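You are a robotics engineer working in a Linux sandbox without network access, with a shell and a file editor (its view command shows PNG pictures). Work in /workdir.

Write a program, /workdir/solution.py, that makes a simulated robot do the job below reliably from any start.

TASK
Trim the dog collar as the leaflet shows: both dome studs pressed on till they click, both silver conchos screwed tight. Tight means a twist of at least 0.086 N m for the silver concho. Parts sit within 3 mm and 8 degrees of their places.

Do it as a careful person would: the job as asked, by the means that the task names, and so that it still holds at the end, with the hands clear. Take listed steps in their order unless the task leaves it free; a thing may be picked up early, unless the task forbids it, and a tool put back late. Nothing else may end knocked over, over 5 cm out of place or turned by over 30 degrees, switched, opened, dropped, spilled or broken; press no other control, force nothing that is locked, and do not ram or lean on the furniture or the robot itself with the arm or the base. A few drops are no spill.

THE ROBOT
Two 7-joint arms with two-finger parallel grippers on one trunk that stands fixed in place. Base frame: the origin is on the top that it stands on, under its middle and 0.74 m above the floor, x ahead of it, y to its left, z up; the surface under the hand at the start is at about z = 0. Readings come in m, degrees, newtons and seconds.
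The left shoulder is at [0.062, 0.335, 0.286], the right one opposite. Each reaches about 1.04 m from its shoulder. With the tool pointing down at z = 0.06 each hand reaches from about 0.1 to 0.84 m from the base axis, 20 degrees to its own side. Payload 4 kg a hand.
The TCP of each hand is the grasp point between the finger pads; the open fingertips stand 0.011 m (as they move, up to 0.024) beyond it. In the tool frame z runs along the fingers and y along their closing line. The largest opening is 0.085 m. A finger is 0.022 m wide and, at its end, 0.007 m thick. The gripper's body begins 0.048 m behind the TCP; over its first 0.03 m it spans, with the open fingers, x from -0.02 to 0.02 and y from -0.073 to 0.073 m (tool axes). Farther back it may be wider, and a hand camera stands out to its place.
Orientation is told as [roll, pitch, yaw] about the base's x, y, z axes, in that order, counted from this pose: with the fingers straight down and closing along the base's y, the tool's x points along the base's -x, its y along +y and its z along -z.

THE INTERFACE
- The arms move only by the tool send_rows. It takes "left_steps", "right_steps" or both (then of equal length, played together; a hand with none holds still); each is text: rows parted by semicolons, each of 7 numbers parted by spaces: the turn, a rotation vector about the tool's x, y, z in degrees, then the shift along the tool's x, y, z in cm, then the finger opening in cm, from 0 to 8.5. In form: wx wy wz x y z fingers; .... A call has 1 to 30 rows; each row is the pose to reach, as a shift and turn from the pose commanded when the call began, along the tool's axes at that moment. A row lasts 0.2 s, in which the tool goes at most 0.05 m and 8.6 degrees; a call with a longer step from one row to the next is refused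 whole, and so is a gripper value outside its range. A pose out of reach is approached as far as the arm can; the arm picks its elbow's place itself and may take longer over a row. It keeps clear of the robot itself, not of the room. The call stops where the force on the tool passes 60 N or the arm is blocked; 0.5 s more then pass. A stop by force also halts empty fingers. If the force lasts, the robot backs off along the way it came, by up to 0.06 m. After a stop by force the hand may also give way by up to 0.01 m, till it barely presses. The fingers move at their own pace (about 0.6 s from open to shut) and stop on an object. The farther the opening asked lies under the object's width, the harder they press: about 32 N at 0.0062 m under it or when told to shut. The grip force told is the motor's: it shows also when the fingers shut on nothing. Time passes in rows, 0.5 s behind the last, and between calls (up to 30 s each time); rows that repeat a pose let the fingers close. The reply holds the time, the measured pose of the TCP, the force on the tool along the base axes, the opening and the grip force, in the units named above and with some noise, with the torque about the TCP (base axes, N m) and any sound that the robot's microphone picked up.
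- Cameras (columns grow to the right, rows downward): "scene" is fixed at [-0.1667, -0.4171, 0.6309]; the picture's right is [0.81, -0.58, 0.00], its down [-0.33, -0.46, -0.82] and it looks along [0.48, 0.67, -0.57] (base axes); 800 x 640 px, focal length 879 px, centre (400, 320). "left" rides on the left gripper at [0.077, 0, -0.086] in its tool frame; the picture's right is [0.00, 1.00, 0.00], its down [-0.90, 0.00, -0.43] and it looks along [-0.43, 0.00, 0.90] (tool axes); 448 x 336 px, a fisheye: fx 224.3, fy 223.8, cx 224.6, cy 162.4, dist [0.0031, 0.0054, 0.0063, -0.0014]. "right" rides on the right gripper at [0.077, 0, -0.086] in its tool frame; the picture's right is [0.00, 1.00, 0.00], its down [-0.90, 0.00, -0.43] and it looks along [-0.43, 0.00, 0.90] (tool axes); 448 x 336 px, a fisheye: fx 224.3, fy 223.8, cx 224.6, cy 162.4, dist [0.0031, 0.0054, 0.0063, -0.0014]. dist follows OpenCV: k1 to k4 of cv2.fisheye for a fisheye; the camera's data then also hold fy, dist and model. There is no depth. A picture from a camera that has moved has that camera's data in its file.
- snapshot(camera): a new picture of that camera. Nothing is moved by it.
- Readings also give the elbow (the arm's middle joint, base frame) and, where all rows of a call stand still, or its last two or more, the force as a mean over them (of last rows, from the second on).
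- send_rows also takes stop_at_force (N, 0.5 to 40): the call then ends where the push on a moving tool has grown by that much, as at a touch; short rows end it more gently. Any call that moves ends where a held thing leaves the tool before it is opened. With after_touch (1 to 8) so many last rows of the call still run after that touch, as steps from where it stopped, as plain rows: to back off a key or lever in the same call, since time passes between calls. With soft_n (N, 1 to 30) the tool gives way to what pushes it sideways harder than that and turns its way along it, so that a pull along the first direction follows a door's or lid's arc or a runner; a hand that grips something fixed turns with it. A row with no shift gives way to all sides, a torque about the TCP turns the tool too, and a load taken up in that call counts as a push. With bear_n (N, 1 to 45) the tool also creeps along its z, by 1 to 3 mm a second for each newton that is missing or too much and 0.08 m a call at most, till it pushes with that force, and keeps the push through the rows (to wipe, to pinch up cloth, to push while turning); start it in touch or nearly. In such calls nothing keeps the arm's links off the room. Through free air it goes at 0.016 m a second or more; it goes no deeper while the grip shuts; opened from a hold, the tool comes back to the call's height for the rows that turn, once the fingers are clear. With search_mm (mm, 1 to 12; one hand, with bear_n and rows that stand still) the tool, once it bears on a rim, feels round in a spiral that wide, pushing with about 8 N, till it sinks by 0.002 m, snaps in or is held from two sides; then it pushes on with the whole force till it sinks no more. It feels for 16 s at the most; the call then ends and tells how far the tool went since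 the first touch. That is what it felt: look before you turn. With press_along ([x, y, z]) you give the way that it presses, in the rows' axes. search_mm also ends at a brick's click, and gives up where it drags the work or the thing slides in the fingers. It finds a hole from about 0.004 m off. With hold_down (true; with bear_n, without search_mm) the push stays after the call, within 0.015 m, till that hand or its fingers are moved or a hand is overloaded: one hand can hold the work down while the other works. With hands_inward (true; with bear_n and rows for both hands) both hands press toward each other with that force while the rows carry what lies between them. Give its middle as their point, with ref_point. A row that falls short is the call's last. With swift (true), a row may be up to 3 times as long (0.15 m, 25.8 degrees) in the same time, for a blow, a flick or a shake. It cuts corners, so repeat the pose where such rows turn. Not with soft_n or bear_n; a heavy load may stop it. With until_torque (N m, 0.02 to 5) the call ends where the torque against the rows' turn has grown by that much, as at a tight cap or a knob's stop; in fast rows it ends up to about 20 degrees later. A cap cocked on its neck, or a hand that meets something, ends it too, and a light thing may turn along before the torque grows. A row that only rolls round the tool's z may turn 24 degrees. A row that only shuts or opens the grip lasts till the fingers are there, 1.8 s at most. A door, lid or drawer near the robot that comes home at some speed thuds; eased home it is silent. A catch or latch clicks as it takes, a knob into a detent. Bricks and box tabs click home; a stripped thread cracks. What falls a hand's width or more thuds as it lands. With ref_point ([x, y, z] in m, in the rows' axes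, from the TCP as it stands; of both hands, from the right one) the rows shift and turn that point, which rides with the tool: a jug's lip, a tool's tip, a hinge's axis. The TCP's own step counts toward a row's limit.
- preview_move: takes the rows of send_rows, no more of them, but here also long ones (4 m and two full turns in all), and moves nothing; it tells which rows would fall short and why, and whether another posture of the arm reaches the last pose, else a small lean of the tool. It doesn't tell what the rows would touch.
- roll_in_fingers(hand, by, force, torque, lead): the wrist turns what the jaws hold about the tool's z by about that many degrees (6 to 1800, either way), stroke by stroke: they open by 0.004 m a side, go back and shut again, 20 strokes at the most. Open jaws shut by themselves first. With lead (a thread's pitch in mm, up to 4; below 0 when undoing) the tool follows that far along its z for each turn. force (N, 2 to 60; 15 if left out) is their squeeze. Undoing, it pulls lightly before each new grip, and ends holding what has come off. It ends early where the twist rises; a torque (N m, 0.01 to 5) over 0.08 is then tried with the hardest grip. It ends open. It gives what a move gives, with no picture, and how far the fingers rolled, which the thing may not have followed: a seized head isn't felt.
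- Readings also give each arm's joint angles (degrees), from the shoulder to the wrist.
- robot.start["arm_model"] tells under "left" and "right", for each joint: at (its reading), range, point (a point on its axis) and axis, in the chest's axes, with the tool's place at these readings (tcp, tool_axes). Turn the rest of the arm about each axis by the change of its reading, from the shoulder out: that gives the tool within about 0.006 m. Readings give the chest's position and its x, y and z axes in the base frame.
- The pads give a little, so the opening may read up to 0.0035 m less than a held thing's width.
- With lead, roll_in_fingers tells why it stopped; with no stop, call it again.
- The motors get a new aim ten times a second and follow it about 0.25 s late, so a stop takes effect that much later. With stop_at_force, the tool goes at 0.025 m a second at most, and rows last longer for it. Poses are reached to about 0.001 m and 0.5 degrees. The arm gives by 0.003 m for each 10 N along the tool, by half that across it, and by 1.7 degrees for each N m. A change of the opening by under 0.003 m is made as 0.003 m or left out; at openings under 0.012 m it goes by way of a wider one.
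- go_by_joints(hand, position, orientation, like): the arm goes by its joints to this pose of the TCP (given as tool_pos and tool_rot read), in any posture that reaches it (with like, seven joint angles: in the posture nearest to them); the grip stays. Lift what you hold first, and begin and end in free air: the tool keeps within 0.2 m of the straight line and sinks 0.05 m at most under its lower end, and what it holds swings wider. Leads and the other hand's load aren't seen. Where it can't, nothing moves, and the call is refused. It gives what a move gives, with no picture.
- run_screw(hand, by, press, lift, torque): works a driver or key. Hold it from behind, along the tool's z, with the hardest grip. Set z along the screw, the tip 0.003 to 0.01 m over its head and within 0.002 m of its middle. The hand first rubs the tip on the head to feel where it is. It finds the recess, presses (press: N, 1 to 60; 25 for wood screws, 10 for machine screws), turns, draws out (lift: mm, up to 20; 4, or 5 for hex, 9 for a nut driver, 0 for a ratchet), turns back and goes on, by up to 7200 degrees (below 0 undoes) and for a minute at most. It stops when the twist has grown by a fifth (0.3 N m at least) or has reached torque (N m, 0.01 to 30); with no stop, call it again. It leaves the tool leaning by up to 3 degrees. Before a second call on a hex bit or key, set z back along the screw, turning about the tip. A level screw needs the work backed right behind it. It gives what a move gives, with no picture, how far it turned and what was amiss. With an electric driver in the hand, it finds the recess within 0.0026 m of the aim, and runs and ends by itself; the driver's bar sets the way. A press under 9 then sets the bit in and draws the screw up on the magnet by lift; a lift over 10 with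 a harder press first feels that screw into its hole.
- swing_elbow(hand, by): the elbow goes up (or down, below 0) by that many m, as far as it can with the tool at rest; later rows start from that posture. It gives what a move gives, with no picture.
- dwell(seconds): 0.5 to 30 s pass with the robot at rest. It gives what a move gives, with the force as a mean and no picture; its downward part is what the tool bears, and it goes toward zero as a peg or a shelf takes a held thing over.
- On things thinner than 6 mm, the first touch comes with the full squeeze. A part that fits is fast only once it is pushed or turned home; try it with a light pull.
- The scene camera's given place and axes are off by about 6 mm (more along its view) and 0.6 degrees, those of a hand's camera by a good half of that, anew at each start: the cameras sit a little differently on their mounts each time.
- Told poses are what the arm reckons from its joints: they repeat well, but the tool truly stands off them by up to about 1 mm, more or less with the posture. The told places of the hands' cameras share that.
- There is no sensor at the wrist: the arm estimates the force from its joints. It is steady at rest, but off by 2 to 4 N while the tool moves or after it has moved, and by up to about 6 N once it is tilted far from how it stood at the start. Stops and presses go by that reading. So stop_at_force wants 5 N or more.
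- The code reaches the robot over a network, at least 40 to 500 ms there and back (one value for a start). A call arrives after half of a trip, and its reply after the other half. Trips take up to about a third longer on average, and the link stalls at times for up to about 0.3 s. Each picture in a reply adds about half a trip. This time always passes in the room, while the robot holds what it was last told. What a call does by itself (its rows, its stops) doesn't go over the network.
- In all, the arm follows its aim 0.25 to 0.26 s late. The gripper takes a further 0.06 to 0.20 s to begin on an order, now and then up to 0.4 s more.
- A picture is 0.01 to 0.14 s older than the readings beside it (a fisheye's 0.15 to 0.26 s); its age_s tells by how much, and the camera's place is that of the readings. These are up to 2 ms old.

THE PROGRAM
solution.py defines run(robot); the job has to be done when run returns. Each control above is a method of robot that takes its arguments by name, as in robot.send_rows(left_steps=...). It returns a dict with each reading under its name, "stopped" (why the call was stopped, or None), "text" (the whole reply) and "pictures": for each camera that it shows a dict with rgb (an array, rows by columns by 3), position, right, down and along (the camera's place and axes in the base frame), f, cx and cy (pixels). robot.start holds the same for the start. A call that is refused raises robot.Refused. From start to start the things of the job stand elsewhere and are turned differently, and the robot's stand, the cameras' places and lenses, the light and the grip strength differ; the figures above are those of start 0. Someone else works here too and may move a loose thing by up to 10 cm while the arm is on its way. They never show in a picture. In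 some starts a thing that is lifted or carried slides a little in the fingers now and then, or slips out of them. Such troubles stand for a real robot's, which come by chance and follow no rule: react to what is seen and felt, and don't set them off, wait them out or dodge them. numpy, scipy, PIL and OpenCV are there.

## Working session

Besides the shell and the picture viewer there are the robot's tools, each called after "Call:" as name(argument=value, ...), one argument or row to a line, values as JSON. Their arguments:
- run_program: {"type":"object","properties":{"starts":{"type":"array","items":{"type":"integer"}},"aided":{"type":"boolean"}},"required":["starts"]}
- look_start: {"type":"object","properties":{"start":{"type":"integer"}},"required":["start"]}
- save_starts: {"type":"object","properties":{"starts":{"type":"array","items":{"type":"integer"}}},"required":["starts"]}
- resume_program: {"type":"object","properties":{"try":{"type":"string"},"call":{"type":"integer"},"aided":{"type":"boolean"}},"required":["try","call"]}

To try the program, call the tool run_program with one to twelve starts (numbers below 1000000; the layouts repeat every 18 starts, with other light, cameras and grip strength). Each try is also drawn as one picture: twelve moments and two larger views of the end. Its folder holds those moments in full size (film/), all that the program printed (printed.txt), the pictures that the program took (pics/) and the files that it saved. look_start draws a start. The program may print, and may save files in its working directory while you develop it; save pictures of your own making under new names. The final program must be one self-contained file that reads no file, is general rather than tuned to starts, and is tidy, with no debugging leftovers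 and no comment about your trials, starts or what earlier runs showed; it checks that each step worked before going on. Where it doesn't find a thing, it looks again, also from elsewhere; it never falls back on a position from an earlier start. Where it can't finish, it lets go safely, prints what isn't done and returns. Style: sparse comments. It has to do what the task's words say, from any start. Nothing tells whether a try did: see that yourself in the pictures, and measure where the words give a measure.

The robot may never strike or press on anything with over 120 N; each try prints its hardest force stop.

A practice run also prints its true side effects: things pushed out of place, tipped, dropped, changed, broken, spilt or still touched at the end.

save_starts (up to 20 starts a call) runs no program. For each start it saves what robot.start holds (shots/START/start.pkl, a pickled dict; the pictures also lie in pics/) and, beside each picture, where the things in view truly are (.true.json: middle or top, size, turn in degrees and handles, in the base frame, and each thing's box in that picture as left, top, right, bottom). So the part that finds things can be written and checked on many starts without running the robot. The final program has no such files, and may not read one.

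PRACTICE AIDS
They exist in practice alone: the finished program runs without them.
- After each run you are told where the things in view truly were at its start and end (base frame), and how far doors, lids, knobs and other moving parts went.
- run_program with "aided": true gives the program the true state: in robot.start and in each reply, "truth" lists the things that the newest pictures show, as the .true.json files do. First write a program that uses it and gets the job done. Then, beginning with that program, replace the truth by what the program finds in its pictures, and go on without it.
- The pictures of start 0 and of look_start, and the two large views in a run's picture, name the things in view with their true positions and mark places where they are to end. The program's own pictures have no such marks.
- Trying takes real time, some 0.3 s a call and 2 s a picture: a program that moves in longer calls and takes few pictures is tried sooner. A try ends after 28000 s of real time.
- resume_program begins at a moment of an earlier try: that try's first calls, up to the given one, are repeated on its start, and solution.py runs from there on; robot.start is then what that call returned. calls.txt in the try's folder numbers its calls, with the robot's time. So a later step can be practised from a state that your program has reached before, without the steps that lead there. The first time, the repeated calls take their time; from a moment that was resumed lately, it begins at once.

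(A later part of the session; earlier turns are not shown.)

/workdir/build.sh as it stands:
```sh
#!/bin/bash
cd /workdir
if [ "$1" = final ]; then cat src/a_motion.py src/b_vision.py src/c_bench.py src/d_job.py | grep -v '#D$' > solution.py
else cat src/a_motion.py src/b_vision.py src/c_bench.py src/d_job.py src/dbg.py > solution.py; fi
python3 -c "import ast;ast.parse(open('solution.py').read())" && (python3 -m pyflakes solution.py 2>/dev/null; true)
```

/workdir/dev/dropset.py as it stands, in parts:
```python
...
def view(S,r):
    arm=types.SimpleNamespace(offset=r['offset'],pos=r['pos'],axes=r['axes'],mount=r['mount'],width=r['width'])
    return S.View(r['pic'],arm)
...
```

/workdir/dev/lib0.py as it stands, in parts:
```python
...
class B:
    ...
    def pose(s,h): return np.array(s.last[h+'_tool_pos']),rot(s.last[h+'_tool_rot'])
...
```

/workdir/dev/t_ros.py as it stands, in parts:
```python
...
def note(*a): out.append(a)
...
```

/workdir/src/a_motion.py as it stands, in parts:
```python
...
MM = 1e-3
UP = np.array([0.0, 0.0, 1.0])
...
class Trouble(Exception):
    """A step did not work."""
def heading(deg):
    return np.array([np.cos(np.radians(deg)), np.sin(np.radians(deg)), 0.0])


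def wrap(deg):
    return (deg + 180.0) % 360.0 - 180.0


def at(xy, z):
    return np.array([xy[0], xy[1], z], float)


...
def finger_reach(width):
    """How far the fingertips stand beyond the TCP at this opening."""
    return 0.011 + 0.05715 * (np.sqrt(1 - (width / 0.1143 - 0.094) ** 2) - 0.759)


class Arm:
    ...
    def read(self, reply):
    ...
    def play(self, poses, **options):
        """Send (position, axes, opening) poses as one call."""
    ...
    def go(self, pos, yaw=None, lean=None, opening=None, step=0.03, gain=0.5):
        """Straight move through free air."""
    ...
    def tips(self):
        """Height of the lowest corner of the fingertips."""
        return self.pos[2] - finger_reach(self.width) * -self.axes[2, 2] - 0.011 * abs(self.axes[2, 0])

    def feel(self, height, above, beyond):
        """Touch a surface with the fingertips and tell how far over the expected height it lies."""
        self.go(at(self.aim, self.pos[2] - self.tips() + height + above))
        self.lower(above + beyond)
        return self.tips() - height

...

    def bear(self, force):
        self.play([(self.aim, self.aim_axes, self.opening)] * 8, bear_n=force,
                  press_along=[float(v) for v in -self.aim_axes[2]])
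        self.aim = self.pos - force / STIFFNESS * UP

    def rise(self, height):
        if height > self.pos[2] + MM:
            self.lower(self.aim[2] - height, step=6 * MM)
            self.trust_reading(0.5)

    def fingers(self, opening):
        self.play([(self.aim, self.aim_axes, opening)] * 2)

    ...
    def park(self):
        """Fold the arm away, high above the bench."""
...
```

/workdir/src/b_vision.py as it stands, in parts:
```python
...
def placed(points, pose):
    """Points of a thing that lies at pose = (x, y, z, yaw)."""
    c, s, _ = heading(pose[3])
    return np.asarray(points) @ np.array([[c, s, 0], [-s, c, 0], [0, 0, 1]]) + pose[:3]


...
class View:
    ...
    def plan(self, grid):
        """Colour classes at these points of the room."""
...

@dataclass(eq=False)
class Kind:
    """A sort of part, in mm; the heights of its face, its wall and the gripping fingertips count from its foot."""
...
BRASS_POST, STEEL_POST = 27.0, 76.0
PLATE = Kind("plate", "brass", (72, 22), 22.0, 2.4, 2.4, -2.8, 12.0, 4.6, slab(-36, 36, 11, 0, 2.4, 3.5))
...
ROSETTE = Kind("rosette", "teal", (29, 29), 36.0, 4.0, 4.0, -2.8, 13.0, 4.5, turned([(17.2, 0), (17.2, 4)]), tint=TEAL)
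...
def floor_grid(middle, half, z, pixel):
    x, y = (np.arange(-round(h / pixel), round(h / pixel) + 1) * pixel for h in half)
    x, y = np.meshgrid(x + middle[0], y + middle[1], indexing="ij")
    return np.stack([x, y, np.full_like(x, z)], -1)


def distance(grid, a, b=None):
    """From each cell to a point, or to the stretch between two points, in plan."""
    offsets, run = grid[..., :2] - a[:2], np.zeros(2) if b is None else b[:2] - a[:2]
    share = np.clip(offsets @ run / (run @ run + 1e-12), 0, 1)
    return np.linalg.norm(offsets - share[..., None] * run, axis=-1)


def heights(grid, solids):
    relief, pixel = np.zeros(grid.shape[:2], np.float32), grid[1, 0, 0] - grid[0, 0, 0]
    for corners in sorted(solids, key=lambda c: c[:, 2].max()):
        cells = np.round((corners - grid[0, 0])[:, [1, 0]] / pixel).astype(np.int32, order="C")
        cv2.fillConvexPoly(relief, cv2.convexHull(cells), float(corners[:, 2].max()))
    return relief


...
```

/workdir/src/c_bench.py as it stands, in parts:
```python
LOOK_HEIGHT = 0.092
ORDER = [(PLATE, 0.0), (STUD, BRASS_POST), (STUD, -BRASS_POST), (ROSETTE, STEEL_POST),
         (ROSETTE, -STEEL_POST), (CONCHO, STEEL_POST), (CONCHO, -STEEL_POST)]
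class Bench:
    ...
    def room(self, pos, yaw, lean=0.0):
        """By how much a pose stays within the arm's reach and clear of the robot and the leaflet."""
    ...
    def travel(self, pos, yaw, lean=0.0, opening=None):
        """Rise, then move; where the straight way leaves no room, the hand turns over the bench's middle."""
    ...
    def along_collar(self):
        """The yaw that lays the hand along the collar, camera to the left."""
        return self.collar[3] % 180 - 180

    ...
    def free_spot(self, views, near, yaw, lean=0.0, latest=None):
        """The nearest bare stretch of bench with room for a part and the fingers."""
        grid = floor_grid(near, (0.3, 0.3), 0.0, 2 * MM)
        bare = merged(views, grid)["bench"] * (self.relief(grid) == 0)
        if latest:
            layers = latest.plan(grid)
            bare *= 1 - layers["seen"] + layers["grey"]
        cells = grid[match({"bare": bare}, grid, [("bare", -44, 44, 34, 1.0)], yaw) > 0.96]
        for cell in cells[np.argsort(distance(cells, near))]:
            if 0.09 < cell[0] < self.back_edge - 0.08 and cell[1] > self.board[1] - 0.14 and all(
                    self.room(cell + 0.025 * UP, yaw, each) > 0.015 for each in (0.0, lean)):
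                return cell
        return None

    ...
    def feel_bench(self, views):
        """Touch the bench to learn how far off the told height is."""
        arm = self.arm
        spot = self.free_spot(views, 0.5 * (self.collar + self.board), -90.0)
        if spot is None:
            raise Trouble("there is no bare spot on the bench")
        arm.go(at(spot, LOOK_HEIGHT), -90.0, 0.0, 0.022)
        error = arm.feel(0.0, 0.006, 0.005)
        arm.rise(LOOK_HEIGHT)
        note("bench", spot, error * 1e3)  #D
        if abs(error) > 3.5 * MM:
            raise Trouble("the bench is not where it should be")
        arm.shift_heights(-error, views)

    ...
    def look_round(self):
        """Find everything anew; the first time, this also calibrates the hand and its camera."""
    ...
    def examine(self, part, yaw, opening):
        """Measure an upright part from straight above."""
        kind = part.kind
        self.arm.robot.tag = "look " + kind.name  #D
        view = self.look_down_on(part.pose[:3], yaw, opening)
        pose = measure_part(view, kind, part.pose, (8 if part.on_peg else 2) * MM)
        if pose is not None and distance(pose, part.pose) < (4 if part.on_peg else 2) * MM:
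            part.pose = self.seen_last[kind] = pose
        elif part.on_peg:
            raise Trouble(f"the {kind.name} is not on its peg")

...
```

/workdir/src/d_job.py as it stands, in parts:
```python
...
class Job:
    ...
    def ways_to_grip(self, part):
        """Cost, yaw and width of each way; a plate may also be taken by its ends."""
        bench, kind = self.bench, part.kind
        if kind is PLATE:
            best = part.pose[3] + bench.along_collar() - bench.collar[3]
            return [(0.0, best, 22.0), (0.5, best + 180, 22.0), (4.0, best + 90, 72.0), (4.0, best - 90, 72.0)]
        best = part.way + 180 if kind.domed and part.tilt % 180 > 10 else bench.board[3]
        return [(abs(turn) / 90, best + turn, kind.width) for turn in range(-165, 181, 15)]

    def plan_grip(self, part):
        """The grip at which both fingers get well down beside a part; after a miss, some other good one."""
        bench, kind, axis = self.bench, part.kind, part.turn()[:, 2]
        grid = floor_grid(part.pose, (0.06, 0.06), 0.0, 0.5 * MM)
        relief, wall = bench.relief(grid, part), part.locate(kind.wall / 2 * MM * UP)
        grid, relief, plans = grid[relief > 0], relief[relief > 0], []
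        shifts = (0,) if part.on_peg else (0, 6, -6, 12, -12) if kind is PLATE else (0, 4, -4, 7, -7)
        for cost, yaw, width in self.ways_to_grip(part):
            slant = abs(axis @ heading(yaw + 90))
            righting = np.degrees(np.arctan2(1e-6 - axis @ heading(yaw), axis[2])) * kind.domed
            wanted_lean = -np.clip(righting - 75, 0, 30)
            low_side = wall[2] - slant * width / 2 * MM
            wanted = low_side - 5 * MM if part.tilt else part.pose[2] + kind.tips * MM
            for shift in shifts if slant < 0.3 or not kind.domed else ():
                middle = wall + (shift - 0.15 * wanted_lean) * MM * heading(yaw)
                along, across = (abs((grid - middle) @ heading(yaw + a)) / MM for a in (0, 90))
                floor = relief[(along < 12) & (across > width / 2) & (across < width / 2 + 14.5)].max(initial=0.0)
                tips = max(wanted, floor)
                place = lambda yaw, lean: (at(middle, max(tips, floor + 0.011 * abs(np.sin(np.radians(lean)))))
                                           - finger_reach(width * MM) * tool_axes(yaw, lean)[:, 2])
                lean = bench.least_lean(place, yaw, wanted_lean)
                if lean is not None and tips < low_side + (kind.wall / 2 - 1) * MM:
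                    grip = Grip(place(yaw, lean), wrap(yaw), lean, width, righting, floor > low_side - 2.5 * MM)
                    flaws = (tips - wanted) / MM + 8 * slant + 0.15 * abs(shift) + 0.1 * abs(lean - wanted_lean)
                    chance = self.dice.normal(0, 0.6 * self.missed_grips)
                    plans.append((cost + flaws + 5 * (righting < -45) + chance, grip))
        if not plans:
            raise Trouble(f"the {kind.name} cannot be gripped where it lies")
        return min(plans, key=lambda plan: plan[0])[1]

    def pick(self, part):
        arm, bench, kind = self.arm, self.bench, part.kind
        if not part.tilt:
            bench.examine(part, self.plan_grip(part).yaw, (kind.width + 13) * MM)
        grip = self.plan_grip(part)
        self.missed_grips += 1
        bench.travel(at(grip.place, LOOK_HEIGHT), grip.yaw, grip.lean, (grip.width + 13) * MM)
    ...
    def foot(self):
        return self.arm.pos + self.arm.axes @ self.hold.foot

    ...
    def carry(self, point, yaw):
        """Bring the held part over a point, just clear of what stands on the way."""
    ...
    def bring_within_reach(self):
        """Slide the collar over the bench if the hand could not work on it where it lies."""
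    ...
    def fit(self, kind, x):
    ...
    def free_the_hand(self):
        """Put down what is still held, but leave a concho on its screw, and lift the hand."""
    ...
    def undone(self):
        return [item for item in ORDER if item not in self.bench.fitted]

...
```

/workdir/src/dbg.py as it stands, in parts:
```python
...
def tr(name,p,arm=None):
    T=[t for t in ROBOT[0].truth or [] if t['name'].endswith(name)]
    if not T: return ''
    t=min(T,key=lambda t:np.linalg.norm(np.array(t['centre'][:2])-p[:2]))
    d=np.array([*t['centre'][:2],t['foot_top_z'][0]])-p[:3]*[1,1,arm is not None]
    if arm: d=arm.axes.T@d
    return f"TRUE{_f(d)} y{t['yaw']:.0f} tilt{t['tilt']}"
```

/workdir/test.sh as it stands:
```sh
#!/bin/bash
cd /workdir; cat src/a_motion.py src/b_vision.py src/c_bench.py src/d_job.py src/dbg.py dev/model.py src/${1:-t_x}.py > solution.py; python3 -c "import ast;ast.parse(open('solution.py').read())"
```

View /workdir/dev/a.png

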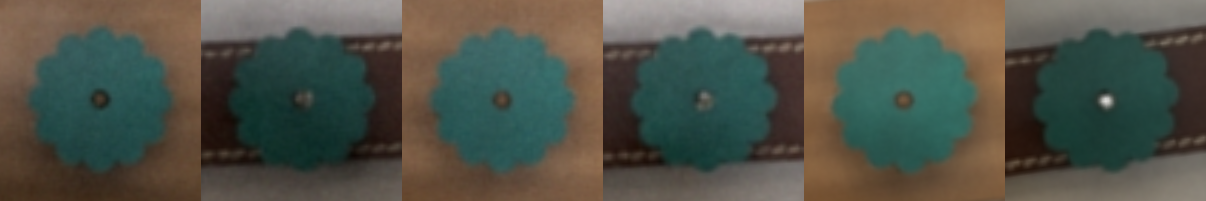

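```bash
cd /workdir && python3 - <<'E'
def sub(p,a,b):
    s=open(p).read(); assert s.count(a)==1,(p,a,s.count(a)); open(p,'w').write(s.replace(a,b))
sub('src/b_vision.py','''@dataclass(eq=False)
class Part:''','''def lobes_yaw(view, middle):
    """The heading of one of a rosette's twelve lobes."""
    angles = np.arange(0.0, 360.0, 3.0)
    rings = np.array([[r * heading(a) + ROSETTE.face * UP for a in angles] for r in (16, 17, 18)]) * MM
    teal = view.plan(middle + rings)["teal"].mean(0)
    return np.degrees(np.angle(teal @ np.exp(12j * np.radians(angles)))) / 12


@dataclass(eq=False)
class Part:''')
sub('src/c_bench.py','''            part.pose = self.seen_last[kind] = pose
        elif''','''            if kind is ROSETTE:
                pose[3] = lobes_yaw(view, pose[:3])
            part.pose = self.seen_last[kind] = pose
        elif''')
sub('src/c_bench.py','cell[1] > self.board[1] - 0.14 and','cell[1] > self.board[1] - 0.21 and')
sub('src/c_bench.py','''            raise Trouble("there is no bare spot on the bench")
''','''            return
''')
sub('src/c_bench.py','''"""Touch the bench to learn how far off the told height is."""''','''"""Touch the bench, if a bare spot is at hand, to learn how far off the told height is."""''')
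sub('src/d_job.py','''        return [(abs(turn) / 90, best + turn, kind.width) for turn in range(-165, 181, 15)]
''','''        yaws = part.pose[3] + np.arange(0, 360, 30) if kind is ROSETTE else best + np.arange(0, 360, 15)
        return [(abs(wrap(yaw - best)) / 90, yaw, kind.width) for yaw in yaws]
''')
sub('src/d_job.py','''"""Cost, yaw and width of each way; a plate may also be taken by its ends."""''','''"""Cost, yaw and width of each way; a plate may also be taken by its ends, a rosette only by two lobes."""''')
sub('src/d_job.py','''        if not plans:
            raise Trouble(f"the {kind.name} cannot be gripped where it lies")
        return min(plans, key=lambda plan: plan[0])[1]

    def pick(self, part):
        arm, bench, kind = self.arm, self.bench, part.kind
        if not part.tilt:
            bench.examine(part, self.plan_grip(part).yaw, (kind.width + 13) * MM)
        grip = self.plan_grip(part)
''','''        return min(plans, key=lambda plan: plan[0])[1] if plans else None

    def drag_clear(self, part):
        """Press lightly on a part with the shut fingers and slide it away from what hems it in."""
        arm, bench, corners = self.arm, self.bench, part.corners()
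        top, grid = at(part.pose, corners[:, 2].max()), floor_grid(part.pose, (0.1, 0.1), 0.0, MM)
        relief = bench.relief(grid, part)
        yaw = part.pose[3] % 180 - 180 if part.kind is PLATE else bench.along_collar()

        def cost(shift):
            in_the_way = [relief[heights(grid, [corners + f * shift]) > 0].max() for f in (0.3, 0.6, 1)]
            return np.mean(in_the_way) + relief[distance(grid, top + shift) < 0.05].mean()

        shifts = [length * heading(a) for length in (0.015, 0.025, 0.035) for a in range(0, 360, 15)]
        shifts = [s for s in shifts if min(bench.room(top + f * s + finger_reach(0.0) * UP, yaw) for f in (0, 1)) > 0]
        if part.on_peg or not shifts or relief[distance(grid, top) < 0.012].max() > top[2]:
            return
        bench.travel(at(top, LOOK_HEIGHT), yaw, 0.0, 0.0)
        arm.feel(top[2], 0.008, MM)
        for shift in (np.zeros(3), min(shifts, key=cost)):
            arm.bear(7, shift)
            note("drag", shift, arm.tips(), arm.force / 1e3, tr(part.kind.name, arm.pos), tr("collar", bench.collar))  #D
        bench.seen_last[part.kind] = np.r_[at(arm.pos, 0.0), part.pose[3]]
        arm.rise(LOOK_HEIGHT)

    def pick(self, part):
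        arm, bench, kind = self.arm, self.bench, part.kind
        grip = self.plan_grip(part)
        if grip and not part.tilt:
            bench.examine(part, grip.yaw, (kind.width + 13) * MM)
            grip = self.plan_grip(part)
        if grip is None:
            self.drag_clear(part)
            raise Trouble(f"the {kind.name} could not be gripped where it lay")
''')
sub('src/a_motion.py','''    def bear(self, force):
        self.play([(self.aim, self.aim_axes, self.opening)] * 8, bear_n=force,
                  press_along=[float(v) for v in -self.aim_axes[2]])
''','''    def bear(self, force, shift=0.0):
        self.play([(self.aim + k / 8 * shift, self.aim_axes, self.opening) for k in range(1, 9)],
                  bear_n=force, press_along=[float(v) for v in -self.aim_axes[2]])
''')
E
./build.sh; awk 'length>120' src/[a-d]_*.py | grep -v '#D$'
```

```text
(no output)
```

Call:
run_program(
  starts=[301,307],
  aided=true,
)

```text
start 301: the program ran to its end; ended at 1349 s after 767 calls; force stops 0; side effects: none; picture: runs/041_start301/film.png
truly, at the start (base frame, m): dog collar middle [0.293, 0.111, 0.006], turned 82.0 degrees; brass plate middle [0.412, 0.088, 0.018], turned -88.0 degrees; leather rosette middle [0.406, 0.283, 0.019], turned -88.0 degrees; leather rosette middle [0.416, -0.045, 0.019], turned -88.0 degrees; silver concho middle [0.408, 0.218, 0.022], turned 92.0 degrees; dome stud middle [0.41, 0.165, 0.022], turned 92.0 degrees; silver concho middle [0.418, -0.107, 0.022], turned 92.0 degrees; dome stud middle [0.415, 0.011, 0.022], turned 92.0 degrees; peg board middle [0.412, 0.09, 0.01], turned -88.0 degrees; collar leaflet middle [0.584, 0.08, 0.133], turned -91.0 degrees; leather ring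 middle [0.33, -0.24, 0.006], turned -90.0 degrees; leather ring middle [0.26, -0.24, 0.006], turned -90.0 degrees; maul head middle [0.42, -0.295, 0.031], turned -90.0 degrees; leather ring middle [0.33, -0.31, 0.006], turned -90.0 degrees; leather ring middle [0.26, -0.31, 0.006], turned -90.0 degrees
truly, at the end (base frame, m): dog collar middle [0.298, 0.113, 0.006], turned 77.0 degrees; brass plate middle [0.298, 0.116, 0.006], turned 77.0 degrees; leather rosette middle [0.315, 0.191, 0.006], turned -104.0 degrees; leather rosette middle [0.281, 0.042, 0.006], turned -104.0 degrees; silver concho middle [0.316, 0.191, 0.014], turned 147.0 degrees; dome stud middle [0.305, 0.143, 0.013], turned 75.0 degrees; silver concho middle [0.281, 0.043, 0.014], turned 150.0 degrees; dome stud middle [0.292, 0.09, 0.013], turned -167.0 degrees; peg board middle [0.414, 0.089, 0.01], turned -89.0 degrees; collar leaflet middle [0.584, 0.08, 0.133], turned -91.0 degrees; leather ring middle [0.26, -0.24, 0.006], turned -90.0 degrees; leather ring middle [0.33, -0.24, 0.006], turned -90.0 degrees; maul head middle [0.42, -0.295, 0.031], turned -90.0 degrees; leather ring middle [0.26, -0.31, 0.006], turned -90.0 degrees; leather ring middle [0.33, -0.31, 0.006], turned -90.0 degrees
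Looking again: the right arm fell short (stopped in row 9 (right hand): the held thing left the tool; the commanded pose is now the measured one)
Looking again: stopped in row 5 (right hand): the held thing left the tool; the commanded pose is now the measured one
Looking again: the right arm fell short (stopped in row 19 (right hand): the held thing left the tool; the commanded pose is now the measured one)
Looking again: stopped in row 5 (right hand): the held thing left the tool; the commanded pose is now the measured one
Looking again: the right arm fell short (stopped in row 6 (right hand): the held thing left the tool; the commanded pose is now the measured one)
The collar is trimmed.

start 307: the program ran to its end; ended at 895 s after 467 calls; force stops 0; side effects: none; picture: runs/041_start307/film.png
truly, at the start (base frame, m): dog collar middle [0.18, 0.339, 0.006], turned 90.0 degrees; brass plate middle [0.257, 0.29, 0.018], turned -90.0 degrees; leather rosette middle [0.257, 0.485, 0.019], turned -90.0 degrees; leather rosette middle [0.256, 0.157, 0.019], turned -90.0 degrees; silver concho middle [0.257, 0.42, 0.022], turned 90.0 degrees; dome stud middle [0.257, 0.367, 0.022], turned 90.0 degrees; silver concho middle [0.256, 0.095, 0.022], turned 90.0 degrees; dome stud middle [0.256, 0.213, 0.022], turned 90.0 degrees; collar leaflet middle [0.421, 0.263, 0.133], turned -84.0 degrees; maul head middle [0.27, -0.095, 0.031], turned -90.0 degrees; peg board middle [0.257, 0.293, 0.01], turned -90.0 degrees; maul leaflet middle [0.469, -0.25, 0.133], turned -90.0 degrees; leather ring middle [0.18, -0.04, 0.006], turned -90.0 degrees; leather ring middle [0.18, -0.11, 0.006], turned -90.0 degrees; leather ring middle [0.11,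 -0.04, 0.006], turned -90.0 degrees
truly, at the end (base frame, m): dog collar middle [0.187, 0.22, 0.006], turned 83.0 degrees; brass plate middle [0.188, 0.224, 0.006], turned 83.0 degrees; leather rosette middle [0.196, 0.299, 0.006], turned -96.0 degrees; leather rosette middle [0.179, 0.148, 0.006], turned -96.0 degrees; silver concho middle [0.196, 0.299, 0.014], turned 179.0 degrees; dome stud middle [0.191, 0.25, 0.013], turned 84.0 degrees; silver concho middle [0.178, 0.148, 0.014], turned 173.0 degrees; dome stud middle [0.184, 0.197, 0.013], turned 84.0 degrees; peg board middle [0.256, 0.293, 0.01], turned -90.0 degrees; leather ring middle [0.18, -0.04, 0.006], turned -90.0 degrees; leather ring middle [0.11, -0.04, 0.006], turned -90.0 degrees; collar leaflet middle [0.421, 0.263, 0.133], turned -84.0 degrees; maul head middle [0.27, -0.095, 0.031], turned -90.0 degrees; leather ring middle [0.18, -0.11, 0.006], turned -90.0 degrees
Looking again: the collar is not as it was
The collar is trimmed.
```

```bash
cd /workdir && cat > src/t_edge.py <<'E'

ORDER[:] = [(PLATE, 0.0), (ROSETTE, STEEL_POST)]
_bring = Job.bring_over
FAULT = dict(rng=None, n={})
def bring(self, x):
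    arm, bench, hold = self.arm, self.bench, self.hold
    if FAULT['rng'] is None: FAULT['rng'] = np.random.default_rng(int(bench.collar[0] * 1e7))
    rng, key = FAULT['rng'], (hold.kind.name, x)
    FAULT['n'][key] = n = FAULT['n'].get(key, 0) + 1
    if n <= (4 if hold.kind is PLATE else 2):
        thing, half = (bench.collar, .016) if n != 2 else (bench.board, .030)
        other = bench.board if thing is bench.collar else bench.collar
        side = np.sign((other - thing)[:3] @ heading(thing[3] + 90))
        point = placed([rng.uniform(-.06, .06), side * (half + rng.uniform(.002, .012)), 0], thing)
        yaw = arm.yaw + rng.uniform(-25, 25)
        self.carry(point, yaw)
        arm.fingers((hold.grip.width + 10) * MM); arm.fingers(0.0)
        note('INJECT', key, n, self.foot())
        arm.rise(.07); arm.go(arm.aim, lean=0.)
        raise Trouble('injected')
    return _bring(self, x)
Job.bring_over = bring
_fit = Job.fit
def work(self):
    setbacks, lost = 0, True
    while self.undone() and setbacks < 16:
        try:
            if self.idle.pos[2] < 0.65: self.idle.park()
            if lost:
                self.free_the_hand(); self.bench.look_round(); self.bring_within_reach()
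            self.fit(*self.undone()[0]); setbacks, lost = 0, False
        except (Trouble, self.arm.robot.Refused) as trouble:
            note("TROUBLE", trouble)
            setbacks, lost = setbacks + 1, True
            self.bench.in_doubt = self.undone()[0][0] if self.bench.views else None
    self.free_the_hand(); self.arm.rise(0.2)
Job.work = work
E
./test.sh t_edge
```

```text
(no output)
```

Call:
run_program(
  starts=[13,2,5,8],
  aided=true,
)

```text
start 13: the program ran to its end; ended at 1495 s after 790 calls; force stops 0; side effects: none; picture: runs/042_start13/film.png
truly, at the start (base frame, m): dog collar middle [0.293, 0.111, 0.006], turned 82.0 degrees; brass plate middle [0.412, 0.088, 0.018], turned -88.0 degrees; leather rosette middle [0.406, 0.283, 0.019], turned -88.0 degrees; leather rosette middle [0.416, -0.045, 0.019], turned -88.0 degrees; silver concho middle [0.408, 0.218, 0.022], turned 92.0 degrees; dome stud middle [0.41, 0.165, 0.022], turned 92.0 degrees; silver concho middle [0.418, -0.107, 0.022], turned 92.0 degrees; dome stud middle [0.415, 0.011, 0.022], turned 92.0 degrees; collar leaflet middle [0.584, 0.081, 0.133], turned -91.0 degrees; peg board middle [0.412, 0.09, 0.01], turned -88.0 degrees; maul head middle [0.42, -0.295, 0.031], turned -90.0 degrees; leather ring middle [0.33, -0.24, 0.006], turned -90.0 degrees; leather ring middle [0.26, -0.24, 0.006], turned -90.0 degrees; leather ring middle [0.33, -0.31, 0.006], turned -90.0 degrees; leather ring middle [0.26, -0.31, 0.006], turned -90.0 degrees
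truly, at the end (base frame, m): dog collar middle [0.279, 0.11, 0.006], turned 84.0 degrees; brass plate middle [0.279, 0.114, 0.006], turned 84.0 degrees; leather rosette middle [0.308, 0.154, 0.006], turned -87.0 degrees; leather rosette middle [0.287, 0.189, 0.007], turned -138.0 degrees; silver concho middle [0.408, 0.218, 0.022], turned 92.0 degrees; dome stud middle [0.41, 0.165, 0.022], turned 92.0 degrees; silver concho middle [0.418, -0.107, 0.022], turned 92.0 degrees; dome stud middle [0.415, 0.011, 0.022], turned 92.0 degrees; peg board middle [0.412, 0.09, 0.01], turned -88.0 degrees; collar leaflet middle [0.584, 0.081, 0.133], turned -91.0 degrees
The collar is trimmed.

start 2: the program ran to its end; ended at 1126 s after 580 calls; force stops 0; side effects: none; picture: runs/042_start2/film.png
truly, at the start (base frame, m): dog collar middle [0.192, 0.2, 0.006], turned 92.0 degrees; brass plate middle [0.305, 0.078, 0.018], turned -90.0 degrees; leather rosette middle [0.305, 0.273, 0.019], turned -90.0 degrees; leather rosette middle [0.305, -0.055, 0.019], turned -90.0 degrees; silver concho middle [0.305, 0.208, 0.022], turned 90.0 degrees; dome stud middle [0.305, 0.155, 0.022], turned 90.0 degrees; silver concho middle [0.305, -0.117, 0.022], turned 90.0 degrees; dome stud middle [0.305, 0.001, 0.022], turned 90.0 degrees; collar leaflet middle [0.462, 0.093, 0.133], turned -92.0 degrees; peg board middle [0.305, 0.08, 0.01], turned -90.0 degrees; maul head middle [0.32, -0.295, 0.031], turned -90.0 degrees; leather ring middle [0.23, -0.24, 0.006], turned -90.0 degrees
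truly, at the end (base frame, m): dog collar middle [0.191, 0.2, 0.006], turned 92.0 degrees; brass plate middle [0.191, 0.204, 0.006], turned 92.0 degrees; leather rosette middle [0.221, 0.162, 0.005], turned -94.0 degrees; leather rosette middle [0.188, 0.279, 0.007], turned -49.0 degrees; silver concho middle [0.306, 0.208, 0.022], turned 90.0 degrees; dome stud middle [0.305, 0.155, 0.022], turned 90.0 degrees; silver concho middle [0.305, -0.117, 0.022], turned 90.0 degrees; dome stud middle [0.305, 0.001, 0.022], turned 90.0 degrees; peg board middle [0.305, 0.08, 0.01], turned -90.0 degrees; collar leaflet middle [0.462, 0.093, 0.133], turned -92.0 degrees
The collar is trimmed.

start 5: the program ran to its end; ended at 932 s after 560 calls; force stops 0; side effects: none; picture: runs/042_start5/film.png
truly, at the start (base frame, m): dog collar middle [0.255, 0.13, 0.006], turned -96.0 degrees; brass plate middle [0.371, 0.086, 0.018], turned -90.0 degrees; leather rosette middle [0.372, 0.281, 0.019], turned -90.0 degrees; leather rosette middle [0.371, -0.047, 0.019], turned -90.0 degrees; silver concho middle [0.372, 0.216, 0.022], turned 90.0 degrees; dome stud middle [0.371, 0.163, 0.022], turned 90.0 degrees; silver concho middle [0.371, -0.109, 0.022], turned 90.0 degrees; dome stud middle [0.371, 0.009, 0.022], turned 90.0 degrees; collar leaflet middle [0.558, 0.023, 0.133], turned -88.0 degrees; peg board middle [0.371, 0.088, 0.01], turned -90.0 degrees; leather ring middle [0.33, -0.24, 0.006], turned -90.0 degrees; leather ring middle [0.26, -0.24, 0.006], turned -90.0 degrees; maul head middle [0.42, -0.295, 0.031], turned -90.0 degrees
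truly, at the end (base frame, m): dog collar middle [0.255, 0.13, 0.006], turned -96.0 degrees; brass plate middle [0.254, 0.127, 0.006], turned -96.0 degrees; leather rosette middle [0.247, 0.051, 0.007], turned -127.0 degrees; leather rosette middle [0.275, 0.09, 0.006], turned -76.0 degrees; silver concho middle [0.372, 0.216, 0.022], turned 90.0 degrees; dome stud middle [0.371, 0.163, 0.022], turned 90.0 degrees; silver concho middle [0.371, -0.109, 0.022], turned 90.0 degrees; dome stud middle [0.371, 0.009, 0.022], turned 90.0 degrees; peg board middle [0.372, 0.088, 0.01], turned -90.0 degrees; collar leaflet middle [0.558, 0.023, 0.133], turned -88.0 degrees; leather ring middle [0.26, -0.24, 0.006], turned -90.0 degrees; leather ring middle [0.33, -0.24, 0.006], turned -90.0 degrees; leather ring middle [0.26, -0.31, 0.006], turned -90.0 degrees; leather ring middle [0.33, -0.31, 0.006], turned -90.0 degrees; maul head middle [0.42, -0.295, 0.031], turned -90.0 degrees
The collar is trimmed.

start 8: the program ran to its end; ended at 1528 s after 690 calls; force stops 0; side effects: none; picture: runs/042_start8/film.png
truly, at the start (base frame, m): dog collar middle [0.22, 0.062, 0.006], turned 124.0 degrees; brass plate middle [0.405, 0.077, 0.018], turned -90.0 degrees; leather rosette middle [0.405, 0.272, 0.019], turned -90.0 degrees; leather rosette middle [0.405, -0.056, 0.019], turned -90.0 degrees; silver concho middle [0.405, 0.207, 0.022], turned 90.0 degrees; dome stud middle [0.405, 0.154, 0.022], turned 90.0 degrees; silver concho middle [0.405, -0.118, 0.022], turned 90.0 degrees; dome stud middle [0.405, 0.0, 0.022], turned 90.0 degrees; collar leaflet middle [0.562, 0.159, 0.133], turned -89.0 degrees; peg board middle [0.405,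 0.08, 0.01], turned -90.0 degrees; maul head middle [0.42, -0.295, 0.031], turned -90.0 degrees; leather ring middle [0.33, -0.24, 0.006], turned -90.0 degrees; leather ring middle [0.26, -0.24, 0.006], turned -90.0 degrees; leather ring middle [0.33, -0.31, 0.006], turned -90.0 degrees; leather ring middle [0.26, -0.31, 0.006], turned -90.0 degrees
truly, at the end (base frame, m): dog collar middle [0.319, 0.182, 0.006], turned 102.0 degrees; brass plate middle [0.343, 0.177, 0.005], turned -136.0 degrees; leather rosette middle [0.406, 0.272, 0.019], turned -89.0 degrees; leather rosette middle [0.41, -0.056, 0.019], turned -89.0 degrees; silver concho middle [0.407, 0.207, 0.022], turned 91.0 degrees; dome stud middle [0.407, 0.154, 0.022], turned 91.0 degrees; silver concho middle [0.411, -0.118, 0.022], turned 91.0 degrees; dome stud middle [0.409, 0.0, 0.022], turned 91.0 degrees; peg board middle [0.409, 0.08, 0.01], turned -89.0 degrees; collar leaflet middle [0.562, 0.159, 0.133], turned -89.0 degrees
Not done: plate, rosette
```

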